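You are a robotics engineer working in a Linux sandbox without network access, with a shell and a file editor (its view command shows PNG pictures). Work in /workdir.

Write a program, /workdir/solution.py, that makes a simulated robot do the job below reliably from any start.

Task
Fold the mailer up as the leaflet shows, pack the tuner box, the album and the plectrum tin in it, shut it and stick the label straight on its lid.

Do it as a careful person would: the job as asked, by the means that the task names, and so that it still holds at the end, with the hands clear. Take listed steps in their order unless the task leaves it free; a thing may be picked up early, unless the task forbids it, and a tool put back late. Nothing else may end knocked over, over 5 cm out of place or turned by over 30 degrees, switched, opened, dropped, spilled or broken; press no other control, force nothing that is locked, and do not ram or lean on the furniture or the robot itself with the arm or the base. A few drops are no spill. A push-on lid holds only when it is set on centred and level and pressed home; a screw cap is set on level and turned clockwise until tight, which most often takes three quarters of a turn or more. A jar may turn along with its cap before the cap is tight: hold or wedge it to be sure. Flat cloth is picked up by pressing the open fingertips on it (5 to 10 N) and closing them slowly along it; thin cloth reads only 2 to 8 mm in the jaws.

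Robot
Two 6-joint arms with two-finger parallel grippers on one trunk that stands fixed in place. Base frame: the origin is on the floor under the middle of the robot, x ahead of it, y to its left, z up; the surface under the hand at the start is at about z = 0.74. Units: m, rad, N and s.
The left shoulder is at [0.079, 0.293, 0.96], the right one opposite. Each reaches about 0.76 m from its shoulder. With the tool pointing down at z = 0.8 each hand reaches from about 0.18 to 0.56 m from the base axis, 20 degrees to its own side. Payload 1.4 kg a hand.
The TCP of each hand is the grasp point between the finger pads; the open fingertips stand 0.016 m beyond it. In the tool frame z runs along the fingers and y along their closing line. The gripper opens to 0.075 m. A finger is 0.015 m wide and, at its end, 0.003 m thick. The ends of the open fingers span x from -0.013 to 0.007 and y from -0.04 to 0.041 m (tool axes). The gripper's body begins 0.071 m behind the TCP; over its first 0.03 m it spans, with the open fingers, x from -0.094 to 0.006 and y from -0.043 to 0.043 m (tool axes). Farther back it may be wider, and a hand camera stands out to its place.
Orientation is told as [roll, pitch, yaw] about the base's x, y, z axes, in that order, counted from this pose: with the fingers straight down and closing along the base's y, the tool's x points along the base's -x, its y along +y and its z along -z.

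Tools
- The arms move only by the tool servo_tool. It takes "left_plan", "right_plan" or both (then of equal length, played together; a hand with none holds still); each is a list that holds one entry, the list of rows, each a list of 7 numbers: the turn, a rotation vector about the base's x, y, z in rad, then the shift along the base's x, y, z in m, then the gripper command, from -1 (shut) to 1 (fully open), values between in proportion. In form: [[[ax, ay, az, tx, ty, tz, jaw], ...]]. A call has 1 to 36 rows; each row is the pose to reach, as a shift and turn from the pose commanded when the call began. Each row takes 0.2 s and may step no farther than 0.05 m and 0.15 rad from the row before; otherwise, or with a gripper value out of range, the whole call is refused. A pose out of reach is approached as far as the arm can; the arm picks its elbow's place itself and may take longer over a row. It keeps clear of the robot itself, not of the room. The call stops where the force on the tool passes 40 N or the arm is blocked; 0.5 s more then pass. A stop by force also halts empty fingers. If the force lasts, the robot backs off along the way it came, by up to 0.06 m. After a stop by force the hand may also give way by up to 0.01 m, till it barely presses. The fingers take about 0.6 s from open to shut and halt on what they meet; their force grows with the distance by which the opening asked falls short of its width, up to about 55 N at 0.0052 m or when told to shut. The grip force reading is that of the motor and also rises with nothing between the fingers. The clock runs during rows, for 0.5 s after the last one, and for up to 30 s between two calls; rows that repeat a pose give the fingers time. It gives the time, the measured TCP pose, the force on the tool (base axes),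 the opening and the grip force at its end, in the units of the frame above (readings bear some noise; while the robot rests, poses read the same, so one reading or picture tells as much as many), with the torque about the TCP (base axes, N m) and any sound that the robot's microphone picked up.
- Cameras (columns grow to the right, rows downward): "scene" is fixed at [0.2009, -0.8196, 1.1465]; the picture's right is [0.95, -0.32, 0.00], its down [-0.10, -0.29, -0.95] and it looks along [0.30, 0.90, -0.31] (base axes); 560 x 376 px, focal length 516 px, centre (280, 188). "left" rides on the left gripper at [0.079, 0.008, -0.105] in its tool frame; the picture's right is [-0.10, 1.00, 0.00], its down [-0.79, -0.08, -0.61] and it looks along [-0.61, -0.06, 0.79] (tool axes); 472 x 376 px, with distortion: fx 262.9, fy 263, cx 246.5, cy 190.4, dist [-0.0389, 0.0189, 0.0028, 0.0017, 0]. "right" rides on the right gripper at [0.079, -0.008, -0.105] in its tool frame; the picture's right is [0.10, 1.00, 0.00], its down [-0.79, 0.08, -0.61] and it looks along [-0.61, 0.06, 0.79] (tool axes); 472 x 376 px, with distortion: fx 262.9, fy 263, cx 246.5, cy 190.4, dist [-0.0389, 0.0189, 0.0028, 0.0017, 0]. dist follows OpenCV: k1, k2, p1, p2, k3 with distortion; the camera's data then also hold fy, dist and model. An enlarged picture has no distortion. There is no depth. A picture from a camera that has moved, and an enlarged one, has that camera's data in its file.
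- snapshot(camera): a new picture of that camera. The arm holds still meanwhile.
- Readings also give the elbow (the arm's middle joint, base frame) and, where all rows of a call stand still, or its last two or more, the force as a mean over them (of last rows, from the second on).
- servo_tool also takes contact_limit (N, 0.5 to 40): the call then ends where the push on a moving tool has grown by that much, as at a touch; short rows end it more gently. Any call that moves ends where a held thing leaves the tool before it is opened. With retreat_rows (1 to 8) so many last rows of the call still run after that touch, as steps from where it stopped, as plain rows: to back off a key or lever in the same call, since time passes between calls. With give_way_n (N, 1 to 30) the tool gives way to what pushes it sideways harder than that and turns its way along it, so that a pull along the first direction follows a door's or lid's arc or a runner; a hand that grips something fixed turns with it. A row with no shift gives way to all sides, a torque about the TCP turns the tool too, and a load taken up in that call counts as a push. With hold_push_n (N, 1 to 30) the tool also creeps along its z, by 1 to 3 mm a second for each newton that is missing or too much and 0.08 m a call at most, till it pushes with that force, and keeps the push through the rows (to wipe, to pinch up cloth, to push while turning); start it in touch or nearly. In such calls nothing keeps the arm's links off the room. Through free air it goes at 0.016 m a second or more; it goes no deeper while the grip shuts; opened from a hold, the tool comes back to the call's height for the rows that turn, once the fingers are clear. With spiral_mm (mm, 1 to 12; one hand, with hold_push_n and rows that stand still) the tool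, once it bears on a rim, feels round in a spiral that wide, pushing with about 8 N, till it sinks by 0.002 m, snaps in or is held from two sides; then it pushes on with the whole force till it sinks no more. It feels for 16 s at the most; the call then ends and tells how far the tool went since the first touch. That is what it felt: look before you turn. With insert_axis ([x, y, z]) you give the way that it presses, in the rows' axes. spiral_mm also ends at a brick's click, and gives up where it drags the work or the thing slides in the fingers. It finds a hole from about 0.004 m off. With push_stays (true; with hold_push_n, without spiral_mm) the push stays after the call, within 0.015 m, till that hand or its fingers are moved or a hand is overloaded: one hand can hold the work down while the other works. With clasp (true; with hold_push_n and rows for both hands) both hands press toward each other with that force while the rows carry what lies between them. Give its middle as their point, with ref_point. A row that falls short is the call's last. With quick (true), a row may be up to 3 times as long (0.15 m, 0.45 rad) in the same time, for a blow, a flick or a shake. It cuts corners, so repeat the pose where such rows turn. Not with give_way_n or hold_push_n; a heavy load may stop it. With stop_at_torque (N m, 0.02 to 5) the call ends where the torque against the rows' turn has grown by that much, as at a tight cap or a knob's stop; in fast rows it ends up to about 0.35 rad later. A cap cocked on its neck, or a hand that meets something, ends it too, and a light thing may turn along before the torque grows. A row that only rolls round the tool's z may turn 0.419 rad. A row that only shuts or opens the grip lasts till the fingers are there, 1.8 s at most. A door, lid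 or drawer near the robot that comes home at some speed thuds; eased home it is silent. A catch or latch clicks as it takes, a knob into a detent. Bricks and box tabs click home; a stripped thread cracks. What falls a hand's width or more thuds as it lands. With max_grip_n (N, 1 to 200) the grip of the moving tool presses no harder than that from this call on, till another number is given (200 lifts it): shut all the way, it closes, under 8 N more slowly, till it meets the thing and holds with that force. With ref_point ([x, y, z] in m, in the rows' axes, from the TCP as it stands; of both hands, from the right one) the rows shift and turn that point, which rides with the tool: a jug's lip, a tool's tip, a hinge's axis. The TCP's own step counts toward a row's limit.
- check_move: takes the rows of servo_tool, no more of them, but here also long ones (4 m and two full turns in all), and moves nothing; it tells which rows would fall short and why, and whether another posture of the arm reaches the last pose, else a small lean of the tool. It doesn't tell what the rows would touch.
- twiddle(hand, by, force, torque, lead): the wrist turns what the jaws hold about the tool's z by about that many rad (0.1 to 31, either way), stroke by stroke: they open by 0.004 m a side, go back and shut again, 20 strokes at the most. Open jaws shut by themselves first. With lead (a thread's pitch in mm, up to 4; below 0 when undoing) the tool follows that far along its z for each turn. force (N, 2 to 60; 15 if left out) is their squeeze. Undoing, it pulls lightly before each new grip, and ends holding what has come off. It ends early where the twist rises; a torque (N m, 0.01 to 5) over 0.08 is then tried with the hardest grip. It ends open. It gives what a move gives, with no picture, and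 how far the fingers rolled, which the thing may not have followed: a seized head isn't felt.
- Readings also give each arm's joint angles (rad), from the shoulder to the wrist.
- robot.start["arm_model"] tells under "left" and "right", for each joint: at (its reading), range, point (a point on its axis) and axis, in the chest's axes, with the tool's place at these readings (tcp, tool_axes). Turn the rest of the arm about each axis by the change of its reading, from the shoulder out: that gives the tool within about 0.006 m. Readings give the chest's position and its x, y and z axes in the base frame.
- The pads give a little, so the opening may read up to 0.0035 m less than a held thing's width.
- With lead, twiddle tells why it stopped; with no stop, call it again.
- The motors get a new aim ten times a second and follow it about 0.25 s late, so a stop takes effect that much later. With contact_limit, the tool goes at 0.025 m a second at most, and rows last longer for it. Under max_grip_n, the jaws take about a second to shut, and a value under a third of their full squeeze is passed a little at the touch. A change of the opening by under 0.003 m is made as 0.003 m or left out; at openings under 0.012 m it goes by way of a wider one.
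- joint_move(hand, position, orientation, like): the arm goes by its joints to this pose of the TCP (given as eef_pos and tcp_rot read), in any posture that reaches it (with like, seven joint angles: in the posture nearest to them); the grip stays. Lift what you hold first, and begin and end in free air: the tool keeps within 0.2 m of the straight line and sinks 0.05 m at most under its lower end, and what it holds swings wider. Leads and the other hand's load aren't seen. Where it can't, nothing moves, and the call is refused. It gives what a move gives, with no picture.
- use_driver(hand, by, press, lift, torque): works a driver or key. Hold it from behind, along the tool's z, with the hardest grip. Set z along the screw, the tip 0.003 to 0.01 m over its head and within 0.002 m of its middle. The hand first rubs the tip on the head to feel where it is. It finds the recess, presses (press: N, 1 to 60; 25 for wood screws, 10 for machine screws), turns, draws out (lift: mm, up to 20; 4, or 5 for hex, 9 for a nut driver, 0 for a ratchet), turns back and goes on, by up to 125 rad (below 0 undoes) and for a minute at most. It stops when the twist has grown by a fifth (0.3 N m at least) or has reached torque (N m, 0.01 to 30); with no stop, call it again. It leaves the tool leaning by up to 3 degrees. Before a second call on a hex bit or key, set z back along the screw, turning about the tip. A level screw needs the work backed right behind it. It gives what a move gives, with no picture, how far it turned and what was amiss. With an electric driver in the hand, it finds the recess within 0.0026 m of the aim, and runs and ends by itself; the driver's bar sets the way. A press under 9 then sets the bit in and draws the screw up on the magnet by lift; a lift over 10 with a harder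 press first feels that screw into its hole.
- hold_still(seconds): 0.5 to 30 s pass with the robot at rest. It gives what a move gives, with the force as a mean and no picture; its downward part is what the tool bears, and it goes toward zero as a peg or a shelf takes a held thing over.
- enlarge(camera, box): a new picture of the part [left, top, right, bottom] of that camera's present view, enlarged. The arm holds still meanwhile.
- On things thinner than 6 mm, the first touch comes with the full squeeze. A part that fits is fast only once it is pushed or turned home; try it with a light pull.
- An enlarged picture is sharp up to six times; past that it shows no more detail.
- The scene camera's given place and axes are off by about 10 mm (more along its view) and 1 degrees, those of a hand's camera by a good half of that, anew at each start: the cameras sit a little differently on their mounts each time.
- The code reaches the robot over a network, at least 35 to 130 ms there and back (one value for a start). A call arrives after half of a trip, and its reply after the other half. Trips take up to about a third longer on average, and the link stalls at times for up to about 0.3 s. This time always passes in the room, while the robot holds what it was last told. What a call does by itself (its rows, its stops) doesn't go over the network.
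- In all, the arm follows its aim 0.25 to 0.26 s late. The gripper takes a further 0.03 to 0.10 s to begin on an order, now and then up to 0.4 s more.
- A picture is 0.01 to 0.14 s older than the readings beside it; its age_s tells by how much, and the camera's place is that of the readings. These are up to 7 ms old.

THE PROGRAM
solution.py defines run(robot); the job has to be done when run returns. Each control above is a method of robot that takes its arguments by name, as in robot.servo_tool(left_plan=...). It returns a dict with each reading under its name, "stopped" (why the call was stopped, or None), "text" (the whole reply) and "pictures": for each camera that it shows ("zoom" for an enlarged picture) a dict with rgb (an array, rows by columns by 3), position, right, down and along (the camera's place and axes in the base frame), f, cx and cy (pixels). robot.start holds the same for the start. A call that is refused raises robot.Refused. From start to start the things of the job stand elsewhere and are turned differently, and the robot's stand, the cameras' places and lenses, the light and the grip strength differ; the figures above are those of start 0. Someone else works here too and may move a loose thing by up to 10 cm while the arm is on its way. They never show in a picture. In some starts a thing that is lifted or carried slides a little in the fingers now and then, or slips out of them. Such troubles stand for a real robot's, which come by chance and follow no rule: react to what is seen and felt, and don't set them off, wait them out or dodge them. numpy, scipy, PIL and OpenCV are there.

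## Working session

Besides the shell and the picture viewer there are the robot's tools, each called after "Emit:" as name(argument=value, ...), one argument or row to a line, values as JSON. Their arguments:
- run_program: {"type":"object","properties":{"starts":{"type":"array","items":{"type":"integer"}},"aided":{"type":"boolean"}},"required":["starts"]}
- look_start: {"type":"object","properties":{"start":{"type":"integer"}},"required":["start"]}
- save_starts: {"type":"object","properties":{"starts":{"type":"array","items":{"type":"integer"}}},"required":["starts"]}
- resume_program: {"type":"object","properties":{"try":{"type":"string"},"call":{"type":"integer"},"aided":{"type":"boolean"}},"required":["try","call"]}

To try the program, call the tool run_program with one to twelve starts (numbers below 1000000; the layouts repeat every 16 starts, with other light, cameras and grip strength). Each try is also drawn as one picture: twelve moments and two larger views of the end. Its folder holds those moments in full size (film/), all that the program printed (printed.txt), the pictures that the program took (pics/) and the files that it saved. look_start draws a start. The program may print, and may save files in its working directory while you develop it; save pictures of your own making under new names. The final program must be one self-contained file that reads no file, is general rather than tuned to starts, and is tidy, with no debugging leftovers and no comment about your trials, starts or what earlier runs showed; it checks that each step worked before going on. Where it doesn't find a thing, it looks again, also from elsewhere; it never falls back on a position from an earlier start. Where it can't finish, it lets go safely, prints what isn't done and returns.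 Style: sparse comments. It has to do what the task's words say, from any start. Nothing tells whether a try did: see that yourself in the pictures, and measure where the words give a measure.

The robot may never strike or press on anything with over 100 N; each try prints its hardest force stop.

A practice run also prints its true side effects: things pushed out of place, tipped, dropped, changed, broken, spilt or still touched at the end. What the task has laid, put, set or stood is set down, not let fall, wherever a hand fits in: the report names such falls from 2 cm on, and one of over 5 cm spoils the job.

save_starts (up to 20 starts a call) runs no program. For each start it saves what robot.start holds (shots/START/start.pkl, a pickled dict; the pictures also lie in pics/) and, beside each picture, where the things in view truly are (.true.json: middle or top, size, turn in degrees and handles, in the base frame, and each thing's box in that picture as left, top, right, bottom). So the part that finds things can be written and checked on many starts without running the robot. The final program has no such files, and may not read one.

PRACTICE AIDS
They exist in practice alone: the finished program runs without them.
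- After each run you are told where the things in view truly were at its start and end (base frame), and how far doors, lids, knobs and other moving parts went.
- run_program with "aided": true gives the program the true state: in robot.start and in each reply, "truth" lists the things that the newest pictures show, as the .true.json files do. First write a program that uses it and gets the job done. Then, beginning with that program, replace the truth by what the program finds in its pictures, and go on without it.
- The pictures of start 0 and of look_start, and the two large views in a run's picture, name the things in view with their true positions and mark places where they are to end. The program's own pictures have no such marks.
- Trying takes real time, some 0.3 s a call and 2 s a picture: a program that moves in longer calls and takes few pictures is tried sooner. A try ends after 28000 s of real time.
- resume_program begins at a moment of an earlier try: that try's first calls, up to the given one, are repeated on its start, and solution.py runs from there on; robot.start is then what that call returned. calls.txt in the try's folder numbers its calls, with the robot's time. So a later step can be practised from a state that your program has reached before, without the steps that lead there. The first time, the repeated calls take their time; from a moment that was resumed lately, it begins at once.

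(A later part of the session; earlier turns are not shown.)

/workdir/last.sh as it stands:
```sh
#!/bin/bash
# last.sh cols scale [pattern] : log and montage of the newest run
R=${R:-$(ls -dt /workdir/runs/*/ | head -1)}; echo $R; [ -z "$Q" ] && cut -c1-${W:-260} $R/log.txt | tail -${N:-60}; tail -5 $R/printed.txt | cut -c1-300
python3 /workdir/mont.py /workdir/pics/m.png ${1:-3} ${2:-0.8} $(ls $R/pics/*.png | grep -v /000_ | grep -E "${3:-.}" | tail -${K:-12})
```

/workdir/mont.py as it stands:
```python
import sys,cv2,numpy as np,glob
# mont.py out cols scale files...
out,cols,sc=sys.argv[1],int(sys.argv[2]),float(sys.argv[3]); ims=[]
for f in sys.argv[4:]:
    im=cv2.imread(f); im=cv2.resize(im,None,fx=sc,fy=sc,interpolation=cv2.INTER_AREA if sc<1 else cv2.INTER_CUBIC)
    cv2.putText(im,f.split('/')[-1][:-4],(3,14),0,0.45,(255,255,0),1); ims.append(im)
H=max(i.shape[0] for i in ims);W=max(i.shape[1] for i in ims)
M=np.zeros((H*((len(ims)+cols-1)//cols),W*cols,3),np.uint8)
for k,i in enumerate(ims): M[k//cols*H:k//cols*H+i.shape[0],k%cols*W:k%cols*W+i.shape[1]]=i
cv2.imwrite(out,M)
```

```bash
cd /workdir && N=90 W=230 K=12 ./last.sh 4 0.7 zoom | grep -v travel
```

```text
/workdir/runs/054_start3/
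[4. 4. 4. 4. 4. 4. 3. 2. 2. 2. 2. 2. 3. 2. 2. 1. 1. 0. 0. 0. 0.] [0. 1. 0. 0.] 0
   sight right 0.61 [-4.2 -4.4  0.9]
256 steady r goal [-70.3 -44.7  36.9] at [-64.5 -44.4  35.4] rot [ 0.4 -0.3 -1.3] F [-1.4 -2.2  0.4] w 0.0022 {'fear_r': 86.7, 'front': 87.4, 'bear_r': 91.3, 'back': 86.0, 'fear_l': 85.9}
   sight left 0.49 [-1.2  7.8  1.6]
    262  {'front': 86.1, 'back': 80.5} ([0.385, 0.01, 0.762], -96.0, 18)
263 under l goal [-31.9 237.9   8.6] at [-30.4 239.3   6.9] rot [ 0.2 -0.1  0.5] F [-1.2  0.3  1.4] w 0.0 {'front': 87.2, 'back': 79.6}
    264  {} ([0.381, 0.009, 0.762], -96.0, 17)
265 down r goal [-70.3 -44.7  36.9] at [-74.2 -48.   34.2] rot [ 0.3  1.2 -1.4] F [0.8 0.6 4.6] w 0.0022 {'inner_l': 2.0, 'front': 90.8, 'top_l': 2.2, 'outer_l': 3.6}
266 ('side', 3) l goal [-27.7 235.4  25.1] at [-30.4 238.1  22.1] rot [0.6 0.7 0.7] F [ 2.6  3.1 -1.9] w 0.0 {'inner_l': 4.0, 'top_l': 4.5, 'outer_l': 8.3}
267 ('side', 4) l goal [-25.8 222.2  54.6] at [-29.7 224.6  53.2] rot [0.2 1.  0.6] F [ 1.5  2.9 -0.9] w 0.0 {'inner_l': 9.8, 'top_l': 10.7, 'outer_l': 16.7}
268 ('side', 5) l goal [-21.4 199.4  82.8] at [-28.8 197.9  83.3] rot [-0.9  1.4  0.4] F [-0.1  2.1 -2.5] w 0.0 {'outer_l': 34.4, 'bear_l': 89.9}
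    269  {} ([0.371, 0.002, 0.742], -97.0, 0)
270 ('side', 6) l goal [-21.1 171.4 102.9] at [-25.8 169.4 102.6] rot [-0.9  1.   0.3] F [-1.   1.  -2.2] w 0.0 {'inner_l': 8.3, 'top_l': 9.1, 'outer_l': 52.5, 'fear_l': 87.9, 'wing_l': -1.2}
271 ('side', 7) l goal [-16.5 146.8 111.1] at [-20.1 144.3 110.3] rot [-1.   0.7 -0. ] F [-1.1  1.3 -1.1] w 0.0122 {'inner_l': 6.3, 'top_l': 6.9, 'outer_l': 70.2}
272 ('side', 8) l goal [-12.2 123.6 110.9] at [-15.9 120.9 111. ] rot [-1.1  0.6 -0. ] F [-0.2  1.6 -1. ] w 0.0263 {'outer_l': 85.4, 'fear_l': 89.4}
    273  {'top_l': 6.0} ([0.371, 0.002, 0.742], -97.0, 0)
274 ('side', 9) l goal [-10.  117.4 103.7] at [-14.4 113.6 100. ] rot [-0.8  1.1 -0.3] F [-0.2  2.6  1.8] w 0.0403 {'inner_l': 8.1, 'top_l': 9.5, 'outer_l': 90.4}
275 ('side', 10) l goal [-10.  112.7  96.1] at [-14.  111.3  91.6] rot [-0.3  1.2  0.2] F [0.5 2.3 4.4] w 0.0511 {'inner_l': 13.1, 'top_l': 15.6}
276 ('side', 11) l goal [-10.1 108.7  86.1] at [-14.3 104.7  84.4] rot [-1.   1.3  0. ] F [-0.7  1.8  4.2] w 0.0608 {'top_l': 28.8, 'bear_l': 91.6}
    277  {} ([0.371, 0.002, 0.741], -97.0, 0)
278 ('side', 12) l goal [-10.2 103.5  74.5] at [-15.1  97.2  74.4] rot [-1.9  1.  -0.2] F [0.  1.  3.8] w 0.067 {'top_l': 43.3, 'bear_l': 92.9}
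279 ('side', 13) l goal [-10.1  97.1  66.1] at [-15.2  92.7  62.9] rot [-1.5  1.  -0.2] F [-1.6  1.2  3.5] w 0.0616 {'top_l': 63.1, 'outer_l': 88.8}
280 ('side', 14) l goal [-10.   92.1  58. ] at [-15.2  88.2  57.7] rot [-1.6  1.4 -0.3] F [-1.9  1.7  4.6] w 0.0558 {'top_l': 70.4, 'inner_l': 17.2, 'bear_l': 96.5}
    281  {} ([0.371, 0.002, 0.741], -97.0, 0)
282 ('side', 15) l goal [-10.   90.6  48.7] at [-15.2  88.5  47.4] rot [-1.2  1.4  0.1] F [-2.2  0.8  4.6] w 0.0529 {'top_l': 61.2, 'inner_l': 48.6, 'outer_l': 90.4}
283 ('side', 16) l goal [-10.   92.6  40.6] at [-14.8  90.6  38.5] rot [-1.1  1.   0.3] F [-1.3  0.5  4.4] w 0.0461 {'inner_l': 67.8, 'bear_l': 92.6}
284 ('side', 17) l goal [-9.9 96.4 33.6] at [-13.8  92.3  30.9] rot [-1.5  1.1  0.5] F [-2.2 -0.3  4.2] w 0.0403 {'inner_l': 82.0, 'outer_l': 88.2, 'bear_l': 89.2, 'back': 81.1}
    285  {} ([0.371, 0.002, 0.741], -97.0, 0)
286 ('side', 18) l goal [ -9.9 101.3  28. ] at [-13.6  92.8  26.9] rot [-2.2  1.  -0.2] F [-2.7 -0.2  2.7] w 0.0317 {'inner_l': 91.4}
  !! call 287 stopped: stopped in row 2 (left hand): the held thing left the tool; the commanded pose is now the measured one
288 ('side', 19) l goal [ -9.9 106.5  24. ] at [-13.3  97.8  23.9] rot [-2.   0.9 -0.8] F [-1.7 -1.1  2.6] w 0.0194 {'inner_l': 105.7, 'outer_l': 89.3, 'back': 82.3}
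289 ('side', 20) l goal [ -9.9 112.3  22.3] at [-13.1 102.8  22.4] rot [-1.   0.8 -0.9] F [-0.6 -3.9  9.8] w 0.0083 {'inner_l': 116.4, 'outer_l': 90.2, 'top_l': 63.4}
    290  {} ([0.37, 0.002, 0.742], -97.0, 0)
291 crimp l goal [ -9.9 112.3  22.3] at [-13.1 102.8  22.4] rot [-1.   0.8 -0.9] F [-2.2 -4.7 10.2] w 0.0083 {}
292 open l goal [ -9.9 112.3  22.3] at [-13.4 108.2  19.5] rot [-0.8  0.7 -0.7] F [ 0.1 -1.9  1.3] w 0.0302 {'inner_l': 112.0, 'top_l': 60.9}
  look 301 3 share 0.70 moved [-9. -2.] -2.1 err [1.6 0.7] 0.1 outer_l 91/51.2(0.2) top_l 90/35.5(0.0) inner_l 90/65.4(0.0)
== saved side1 call 301 t 634.0
[5. 5. 5. 5. 5. 4. 3. 2. 2. 1. 2. 2. 2. 2. 1. 1. 0. 0. 0. 0. 0.] [0. 1. 0. 0.] 2
   sight left 0.62 [-1.6  0.8  0.3]
308 steady l goal [-68.2  40.6  36.3] at [-68.8  41.   34.4] rot [ 0.  -0.2  0.4] F [-2.3  0.3  0.6] w 0.0022 {'front': 88.9, 'fear_l': 86.4, 'inner_l': 65.3, 'outer_l': 50.9, 'top_l': 35.5, 'bear_l': 87.8}
   sight right 0.45 [-10.5  -5.1   4.4]
    314  {'front': 87.4, 'back': 80.9} ([0.373, -0.004, 0.759], -98.0, 16)
315 under r goal [ -39.7 -236.7   11.4] at [ -44.4 -237.8    9.6] rot [ 0.1  0.8 -0.1] F [ 2.  -0.8 -2.1] w 0.0 {}
    316  {} ([0.368, -0.003, 0.76], -98.0, 16)
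317 down l goal [-68.2  40.6  36.3] at [-73.3  43.1  35.1] rot [0.1 0.9 0.4] F [ 1.6  0.8 11. ] w 0.0022 {'inner_r': 2.2, 'front': 90.6, 'fear_l': 87.7, 'top_r': 2.5, 'outer_r': 4.3}
318 ('side', 3) r goal [ -38.8 -234.    27.6] at [ -43.  -235.4   26.6] rot [ 0.2  0.8 -0.1] F [ 0.1 -3.3 -2.3] w 0.0 {'inner_r': 4.8, 'top_r': 5.4, 'outer_r': 8.6}
319 ('side', 4) r goal [ -36.6 -220.7   57. ] at [ -43.1 -222.4   57.1] rot [0.3 1.5 0.1] F [ 3.1 -2.5 -1.5] w 0.0 {'inner_r': 9.4, 'top_r': 10.3, 'outer_r': 18.4}
320 ('side', 5) r goal [ -31.8 -198.    85.3] at [ -39.2 -197.    87.3] rot [1.2 1.7 0.2] F [-0.9 -2.2 -2. ] w 0.0 {'outer_r': 36.1}
    321  {} ([0.361, 0.004, 0.741], -97.0, 0)
322 ('side', 6) r goal [ -28.8 -170.2  105.7] at [ -35.1 -169.9  106.2] rot [1.3 1.  0.5] F [ 0.2 -0.8 -1.4] w 0.0 {'inner_r': 7.7, 'top_r': 8.4, 'outer_r': 53.7, 'fear_r': 87.7}
323 ('side', 7) r goal [ -24.3 -145.6  113.9] at [ -31.3 -143.8  114.2] rot [1.3 1.4 0.5] F [-0.6 -0.8 -1.1] w 0.0122 {'inner_r': 6.5, 'top_r': 7.1, 'outer_r': 71.2}
324 ('side', 8) r goal [ -19.9 -122.4  113.7] at [ -25.6 -120.1  111.3] rot [1.6 1.5 0.3] F [-1.8 -2.1  1.4] w 0.0259 {'inner_r': 5.3, 'top_r': 5.9, 'outer_r': 87.2, 'fear_r': 89.5}
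    325  {} ([0.361, 0.004, 0.741], -97.0, 0)
326 ('side', 9) r goal [ -17.7 -116.2  106.5] at [ -22.5 -115.2  103.3] rot [1.1 1.4 0. ] F [-0.3 -2.6  4.1] w 0.04 {'inner_r': 8.1, 'top_r': 9.3, 'outer_r': 90.4}
327 ('side', 10) r goal [ -17.7 -111.6   98.9] at [ -21.8 -111.6   96.2] rot [ 0.9  1.3 -0.1] F [ 0.5 -2.1  3.8] w 0.0511 {'inner_r': 13.1, 'top_r': 15.3}
328 ('side', 11) r goal [ -17.8 -107.6   88.9] at [ -22.2 -104.7   88.5] rot [1.5 1.2 0.2] F [-0.1 -0.9  4.1] w 0.0608 {'top_r': 28.2}
    329  {} ([0.361, 0.004, 0.741], -97.0, 0)
330 ('side', 12) r goal [ -17.9 -102.3   77.4] at [-22.3 -98.   77.9] rot [1.8 1.1 0.2] F [ 0.2 -0.3  3.8] w 0.067 {'top_r': 41.8, 'bear_r': 92.5}
331 ('side', 13) r goal [-17.8 -95.9  69. ] at [-22.7 -92.1  67.9] rot [1.8 1.2 0.4] F [-0.8 -1.1  3.2] w 0.0612 {'top_r': 57.3, 'bear_r': 94.5}
332 ('side', 14) r goal [-17.9 -90.9  60.8] at [-22.5 -88.7  60.3] rot [1.6 1.1 0.5] F [-1.4 -0.5  3.7] w 0.0554 {'top_r': 71.6, 'bear_r': 96.5}
    333  {'top_r': 73.0, 'outer_r': 89.2, 'bear_r': 95.6} ([0.361, 0.004, 0.741], -97.0, 0)
334 ('side', 15) r goal [-17.9 -89.4  51.5] at [-22.6 -88.5  49.8] rot [1.5 1.3 0.1] F [-2.  -0.7  4.6] w 0.0526 {'top_r': 68.5, 'inner_r': 37.4, 'outer_r': 90.4, 'bear_r': 97.8}
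335 ('side', 16) r goal [-17.8 -91.4  43.4] at [-22.1 -91.   40.2] rot [ 0.9  1.3 -0.4] F [-2.1 -1.8  3.7] w 0.0461 {'top_r': 73.6, 'inner_r': 52.6, 'bear_r': 94.0}
336 ('side', 17) r goal [-17.7 -95.2  36.4] at [-21.8 -92.6  32.9] rot [ 1.4  1.4 -0.1] F [-1.  -0.2  2.5] w 0.0403 {'inner_r': 63.1, 'outer_r': 88.6, 'top_r': 76.8, 'bear_r': 90.2}
    337  {} ([0.361, 0.004, 0.741], -97.0, 0)
338 ('side', 18) r goal [ -17.7 -100.1   30.7] at [-21.8 -94.8  28.8] rot [ 1.9  1.1 -0.3] F [-1.3 -0.9  2.7] w 0.0313 {'inner_r': 72.3, 'top_r': 78.3, 'bear_r': 89.3}
339 ('side', 19) r goal [ -17.7 -105.4   26.8] at [ -21.8 -100.1   26. ] rot [ 1.7  1.1 -0.6] F [-1.1 -0.7  3.4] w 0.0198 {'inner_r': 86.6, 'top_r': 79.5}
340 ('side', 20) r goal [ -17.7 -111.1   25.1] at [ -21.  -105.4   25.9] rot [ 1.4  0.7 -0.4] F [0.6 5.3 7. ] w 0.0086 {'inner_r': 111.1, 'outer_r': 90.0, 'top_r': 69.0}
    341  {} ([0.361, 0.004, 0.742], -97.0, 0)
342 crimp r goal [ -17.7 -111.1   25.1] at [ -21.  -105.5   26. ] rot [ 1.4  0.7 -0.3] F [0.7 5.1 7.4] w 0.0086 {}
343 open r goal [ -17.7 -111.1   25.1] at [ -20.8 -108.2   23.7] rot [1.2 0.6 0.2] F [-0.8  2.   0. ] w 0.0306 {'inner_r': 101.4, 'top_r': 67.5}
  look 352 3 share 0.61 moved [-6.  4.] -1.0 err [1.1 1. ] 0.0 top_l 90/35.3(0.0) inner_l 90/65.2(0.0) top_r 90/43.0(0.4) inner_r 90/61.1(0.4)
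== saved side-1 call 352 t 713.6
```

View /workdir/pics/m.png

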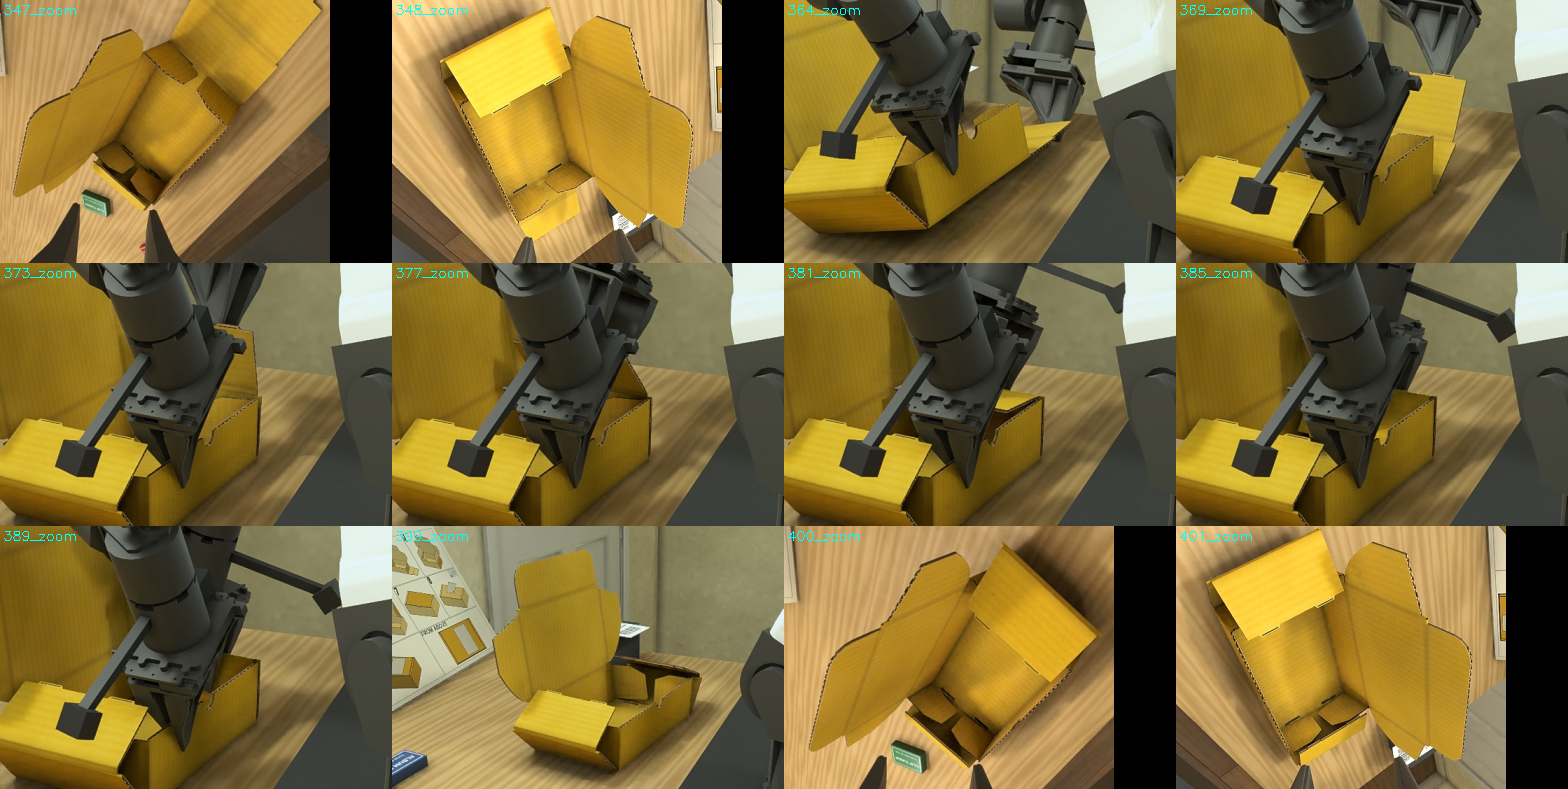

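```bash
cd /workdir && ls start0 start0/pics; ls pics | head -50
```

```text
start0:
pics

start0/pics:
000_left.json
000_left.png
000_right.json
000_right.png
000_scene.json
000_scene.png
all0.png
all1.png
m.png
```

```bash
cd /workdir; ls; wc -l src/*.py; cat mk.sh last.sh
```

```text
__pycache__
exp
last.sh
lay.py
lib.py
mk.sh
mont.py
pics
runs
shots
solution.py
src
srcs
start0
t.py
t1.py
top.py
top2.py
   91 src/base.py
  127 src/dev.py
  109 src/fit.py
  195 src/folds.py
  124 src/hands.py
  161 src/job.py
  218 src/motion.py
  200 src/plan.py
  300 src/vision.py
  165 src/world.py
 1690 total
#!/bin/bash
# mk.sh exp.py [runs/NNN_startS/name.state]
cd /workdir; cat $(cat srcs) $1 > solution.py
if [ -n "$2" ]; then python3 -c "
import base64,zlib,pickle,sys
d=open('$2','rb').read(); print('STATE=',repr(base64.b64encode(zlib.compress(d)).decode())); print('resume at call',pickle.loads(d)['n'],file=sys.stderr)" >> solution.py; fi
python3 -m py_compile /workdir/solution.py
#!/bin/bash
# last.sh cols scale [pattern] : log and montage of the newest run
R=${R:-$(ls -dt /workdir/runs/*/ | head -1)}; echo $R; [ -z "$Q" ] && cut -c1-${W:-260} $R/log.txt | tail -${N:-60}; tail -5 $R/printed.txt | cut -c1-300
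python3 /workdir/mont.py /workdir/pics/m.png ${1:-3} ${2:-0.8} $(ls $R/pics/*.png | grep -v /000_ | grep -E "${3:-.}" | tail -${K:-12})
```

```bash
cd /workdir; cat src/base.py src/motion.py
```

```text
import re

import numpy as np
import cv2
from scipy.spatial.transform import Rotation as Rot
from scipy.optimize import least_squares

X, Y, Z = np.eye(3)
DOWN = np.diag([-1.0, 1.0, -1.0])
D = np.pi / 180


def rv(v):
    return cv2.Rodrigues(np.asarray(v, float))[0]


def logr(R):
    return Rot.from_matrix(R).as_rotvec()


def unit(v):
    v = np.asarray(v, float)
    return v / np.linalg.norm(v)


def pose(R, p):
    T = np.eye(4)
    T[:3, :3], T[:3, 3] = R, p
    return T


def inv(T):
    return pose(T[:3, :3].T, -T[:3, :3].T @ T[:3, 3])


def app(T, P):
    return np.asarray(P, float) @ T[:3, :3].T + T[:3, 3]


def turn(axis, point, angle):
    R = rv(np.asarray(axis, float) * angle)
    return pose(R, np.asarray(point, float) - R @ point)


class Chain:
    """Forward and inverse kinematics of one arm."""

    def __init__(self, model, chest):
        self.idx = [i for i, a in enumerate(model["axis"]) if np.linalg.norm(a) > 0.5]
        self.axis = [unit(model["axis"][i]) for i in self.idx]
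        self.point = [np.array(model["point"][i]) + chest for i in self.idx]
        self.q0 = np.array(model["at"])[self.idx]
        self.lo, self.hi = np.array(model["range"])[self.idx].T
        U, _, V = np.linalg.svd(np.array(model["tool_axes"]).T)
        self.T0 = pose(U @ V, np.array(model["tcp"]) + chest)

    def fk(self, q, jac=False):
        T, axes, points = np.eye(4), [], []
        for a, p, d in zip(self.axis, self.point, q - self.q0):
            axes.append(T[:3, :3] @ a)
            points.append(app(T, p))
            T = T @ turn(a, p, d)
        T = T @ self.T0
        if not jac:
            return T
        axes, points = np.array(axes), np.array(points)
        return T, np.vstack([np.cross(axes, T[:3, 3] - points).T, axes.T]), points

    def batch(self, Q):
        """Turns, tip places, joint points and joint axes for many postures."""
        R, t, points, axes = np.eye(3)[None], np.zeros((len(Q), 3)), [], []
        for a, p, d in zip(self.axis, self.point, (Q - self.q0).T[..., None, None]):
            K = np.array([[0, -a[2], a[1]], [a[2], 0, -a[0]], [-a[1], a[0], 0]])
            points.append(R @ p + t)
            R = R @ (np.eye(3) + np.sin(d) * K + (1 - np.cos(d)) * (K @ K))
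            axes.append(R @ a)
            t = points[-1] - R @ p
        return R @ self.T0[:3, :3], R @ self.T0[:3, 3] + t, np.stack(points, 1), np.stack(axes, 1)

    def ik(self, T, q=None, margin=0.03):
        q = (self.q0 if q is None else q).copy()
        w = np.array([1, 1, 1, 0.2, 0.2, 0.2])
        for _ in range(60):
            F, J, _ = self.fk(q, True)
            e = w * np.r_[T[:3, 3] - F[:3, 3], logr(T[:3, :3] @ F[:3, :3].T)]
            if np.linalg.norm(e) < 2e-5:
                break
            J = J * w[:, None]
            dq = np.linalg.solve(J.T @ J + (1e-5 + 0.02 * np.linalg.norm(e)) * np.eye(6), J.T @ e)
            q = np.clip(q + dq / max(1, np.abs(dq).max() / 0.4), self.lo + margin, self.hi - margin)
        return q, np.linalg.norm(e)


SIDES = ("left", "right")
LAG = np.array([0.006, 0.028, 0.019, 0.025, 0.021, 0.020])  # rad a joint trails by friction
KP = np.array([80.0, 80.0, 80.0, 10.0, 10.0, 10.0])  # N m / rad
SAG = np.array([0, 0, 0.14, 0.33, 0.06, 0]) * D  # rad / N m
FLEX = np.array([0.12, 0.1, 0.08, 0.25, 0.4, 0]) * D  # rad / N m under a push
LASH = np.array([0.13, 0.1, 0.06, 0.1, 0.12, 0.25]) * D
TIP = 0.016
NO_PUSH = np.zeros(3)


def tool(z, x, p):
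    """Fingertip pose at p with the fingers along z and the camera's side toward x."""
    z = unit(z)
    x = unit(np.asarray(x, float) - z * np.dot(x, z))
    return pose(np.c_[x, np.cross(z, x), z], p)


def shift(T, d):
    return pose(T[:3, :3], T[:3, 3] + d)


def blend(A, B, t):
    w = logr(B[:3, :3] @ A[:3, :3].T)
    return pose(rv(w * t) @ A[:3, :3], A[:3, 3] + t * (B[:3, 3] - A[:3, 3]))


def gap(A, B):
    return np.linalg.norm(A[:3, 3] - B[:3, 3]), np.linalg.norm(logr(A[:3, :3] @ B[:3, :3].T))


TO_TIP = pose(np.eye(3), [0, 0, TIP])


class Arm:
    """One arm. Poses are those of the fingertips; at and goal are true ones, cmd is the motors' own."""

    def __init__(self, name, start):
        self.name = name
        self.side = 1 if name == "left" else -1
        self.chain = Chain(start["arm_model"][name], np.array(start["chest position"]))
        self.chain.T0 = self.chain.T0 @ TO_TIP
        self.zero = np.zeros(6)  # joint zero errors
        self.mount = np.zeros(6)  # camera mount error
        self.lead = np.zeros(6)  # how far each joint's friction is taken up, -1 to 1
        self.push = NO_PUSH
        self.lever = np.zeros(3)  # where on the hand the push acts
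        self.read(start)
        self.opening = self.width
        self.rebase()

    def bend(self, q, lead):
        """What sag and backlash add to the joint readings."""
        T, J, p = self.chain.fk(q, True)
        masses = [(1.0, (p[2] + p[3]) / 2, 3), (0.5, p[4], 4), (0.4, p[5], 5), (0.7, app(T, [-0.04, 0, -0.12]), 6)]
        load = [sum(m * 9.8 * np.cross(c - p[j], -Z) @ J[3:, j] for m, c, k in masses if k > j) for j in range(6)]
        return SAG * load - LASH * np.clip(lead, -1, 1) - FLEX * self.torques(T, J)

    def torques(self, T, J):
        return J.T @ np.r_[self.push, np.cross(T[:3, :3] @ self.lever, self.push)]

    def read(self, r):
        R = Rot.from_euler("xyz", r[self.name + "_tcp_rot"]).as_matrix() @ DOWN
        self.reported = pose(R, r[self.name + "_eef_pos"]) @ TO_TIP
        q = np.array(r[self.name + "_joint angles"])[self.chain.idx]
        self.q_motor = self.chain.ik(self.reported, q, 0)[0]
        self.q = self.q_motor + self.zero + self.bend(self.q_motor, self.lead)
        self.at = self.chain.fk(self.q)
        self.force = np.array(r[self.name + "_ft_force"])
        self.width = r[self.name + "_width"]

    def rebase(self, cmd=None):
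        self.cmd, self.goal, self.q_goal = self.reported if cmd is None else cmd, self.at, self.q
        self.lead, self.push = np.zeros(6), NO_PUSH

    def rest(self, keep_turn=True):
        """Takes the place where the tips have met something as the goal."""
        self.goal = pose((self.goal if keep_turn else self.at)[:3, :3], self.at[:3, 3])
        self.q_goal, self.lead = self.chain.ik(self.goal, self.q)[0], np.zeros(6)

    def command(self, T, push):
        """The command that brings the tips to T, allowing for friction and for the push wanted."""
        q, _ = self.chain.ik(T, self.q_goal)
        self.lead = np.clip(self.lead + (q - self.q_goal) / 0.003, -1, 1)
        self.goal, self.q_goal, self.push = T, q, push
        return self.aim()

    def aim(self):
        T, J, _ = self.chain.fk(self.q_goal, True)
        q = self.q_goal - self.zero - self.bend(self.q_goal, self.lead) + LAG * self.lead + self.torques(T, J) / KP
        return self.chain.fk(np.clip(q, self.chain.lo + 0.015, self.chain.hi - 0.015))

    def correction(self):
        e = np.clip(self.q_goal - self.q, -0.03, 0.03)
        ahead = self.lead * LAG
        new = np.where(e * ahead > 0, ahead + e, np.sign(e) * LAG * 0.8)
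        self.lead = np.where(np.abs(e) > [0.0012, 0.002, 0.002, 0.004, 0.004, 0.008], new, ahead) / LAG
        return self.aim()

    def solids(self, q=None, width=None):
        """Convex pieces that make up the hand, then those of the arm."""
        T, _, p = self.chain.fk(self.q if q is None else q, True)
        hand = [app(T, s) for s in hand_solids(self.width if width is None else width)]
        links = [(p[0] - 0.03 * Z, p[1], 0.05), (p[1], p[2], 0.045), (p[2], p[3], 0.045), (p[3], p[4], 0.042), (p[4], p[5], 0.04)]
        return hand, [np.vstack([a + r * BALL, b + r * BALL]) for a, b, r in links]


def slab(x0, x1, y0, y1, z):
    return [(x, y, z) for x in (x0, x1) for y in (y0, y1)]


BALL = np.array([unit(np.subtract(p, 1)) for p in np.ndindex(3, 3, 3) if p != (1, 1, 1)])
FINGER = [(0, -0.006, 0.003), (-0.027, -0.031, 0.008), (-0.051, -0.052, 0.018), (-0.067, -0.094, 0.026), (-0.085, -0.094, 0.029)]


def hand_solids(width):
    out = []
    for s in (-1, 1):
        cuts = [slab(x, 0.006, s * width / 2, s * (width / 2 + t), z) for z, x, t in FINGER]
        out += [a + b for a, b in zip(cuts, cuts[1:])]
    half = max(0.046, width / 2 + 0.03)
    out.append(slab(-0.098, 0.006, -half, half, -0.085) + slab(-0.098, 0.006, -0.046, 0.046, -0.11))
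    out.append(slab(-0.095, -0.014, -0.03, 0.03, -0.11) + slab(-0.075, -0.014, -0.03, 0.03, -0.17))
    out.append(slab(-0.02, 0.11, -0.02, 0.02, -0.115) + slab(-0.02, 0.11, -0.02, 0.02, -0.15))
    return [np.array(s) for s in out]


class Way:
    """A waypoint: pose, jaw opening and push on the surroundings; None keeps the last."""

    def __init__(self, T=None, opening=None, push=None, speed=0.03):
        self.T, self.opening, self.push, self.speed = T, opening, push, speed


class Body:
    """Both arms, moved by waypoints."""

    def __init__(self, robot):
        self.robot = robot
        self.arms = {h: Arm(h, robot.start) for h in SIDES}
        self.left, self.right = self.arms["left"], self.arms["right"]
        self.reply = robot.start

    def send(self, rows, **options):
        count = len(next(iter(rows.values())))
        for a in range(0, count, 36):
            plans, first = {}, {h: self.arms[h].cmd for h in rows}
            for h, part in rows.items():
                arm, part = self.arms[h], part[a:a + 36]
                C = arm.cmd @ inv(TO_TIP)
                plans[h + "_plan"] = [[
                    [*map(float, logr(T[:3, :3] @ C[:3, :3].T)), *map(float, (T @ inv(TO_TIP) - C)[:3, 3]),
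                     float(np.clip(w / 0.0375 - 1, -1, 1))] for T, w in part]]
                arm.cmd = part[-1][0]
            self.reply = self.robot.servo_tool(**plans, **options)
            for arm in self.arms.values():
                arm.read(self.reply)
            short = re.findall(r"(left|right) hand out of reach.*?\(row (\d+):.*?short by ([\d.]+) m", self.reply["text"])
            let_go = re.search(r"row (\d+).*left the tool", self.reply["stopped"] or "")
            if let_go:
                for h in rows:
                    self.arms[h].cmd = self.arms[h].reported
                done = a + min(int(let_go[1]), count - a - 1)
                return self.play({h: part[done:] for h, part in rows.items()}, **options)
            if self.reply["stopped"]:
                for h in rows:
                    self.arms[h].rebase()
                return False
            if short:
                k = min(int(row) for _, row, _ in short)
                for h in rows:
                    A, B = (first[h], *[T for T, _ in rows[h][a:]])[k - 1:k + 1]
                    left = sum(float(d) for g, row, d in short if g == h and int(row) == k)
                    self.arms[h].rebase(blend(B, A, min(1.0, left / (gap(A, B)[0] + 1e-6))))
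                return False
        return True

    def play(self, rows, **options):
        """Sends commands, with rows put in where a step would be too long."""
        last = {h: self.arms[h].cmd for h in rows}
        out = {h: [] for h in rows}
        for i in range(len(next(iter(rows.values())))):
            steps = [gap(last[h] @ inv(TO_TIP), rows[h][i][0] @ inv(TO_TIP)) for h in rows]
            n = int(max(max(d / 0.047, a / 0.14) for d, a in steps)) + 1
            for h in rows:
                T, w = rows[h][i]
                out[h] += [(blend(last[h], T, (k + 1) / n), w) for k in range(n)]
                last[h] = T
        return self.send(out, **options)

    def move(self, ways, hold=0, **options):
        """ways maps arms to waypoints; the arms' n-th waypoints are reached together."""
        ways = {a: w if isinstance(w, list) else [w] for a, w in ways.items()}
        rows = {a.name: [] for a in ways}
        for i in range(max(map(len, ways.values()))):
            legs, n = {}, 1
            for a, ws in ways.items():
                w = ws[i] if i < len(ws) else Way()
                T = a.goal if w.T is None else w.T
                push = a.push if w.push is None else np.asarray(w.push, float)
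                d, ang = gap(a.goal, T)
                n = max(n, int(np.ceil(max(d / w.speed, ang / 0.12, np.linalg.norm(push - a.push) / 3) - 1e-6)))
                legs[a] = (a.goal, T, a.push, push, a.opening)
                a.opening = a.opening if w.opening is None else w.opening
            for a, (A, B, f, g, was) in legs.items():
                for t in np.arange(1, n + 1) / n:
                    rows[a.name].append((a.command(blend(A, B, t), f + t * (g - f)), was + t * (a.opening - was)))
        for h in rows:
            rows[h] += rows[h][-1:] * hold
        return self.play(rows, **options)

    def settle(self, *arms, tol=0.0012, tries=3):
        for _ in range(tries):
            off = [a for a in arms if gap(a.at, a.goal)[0] > tol]
            if not off:
                break
            self.play({a.name: [(a.correction(), a.opening)] for a in off})
```

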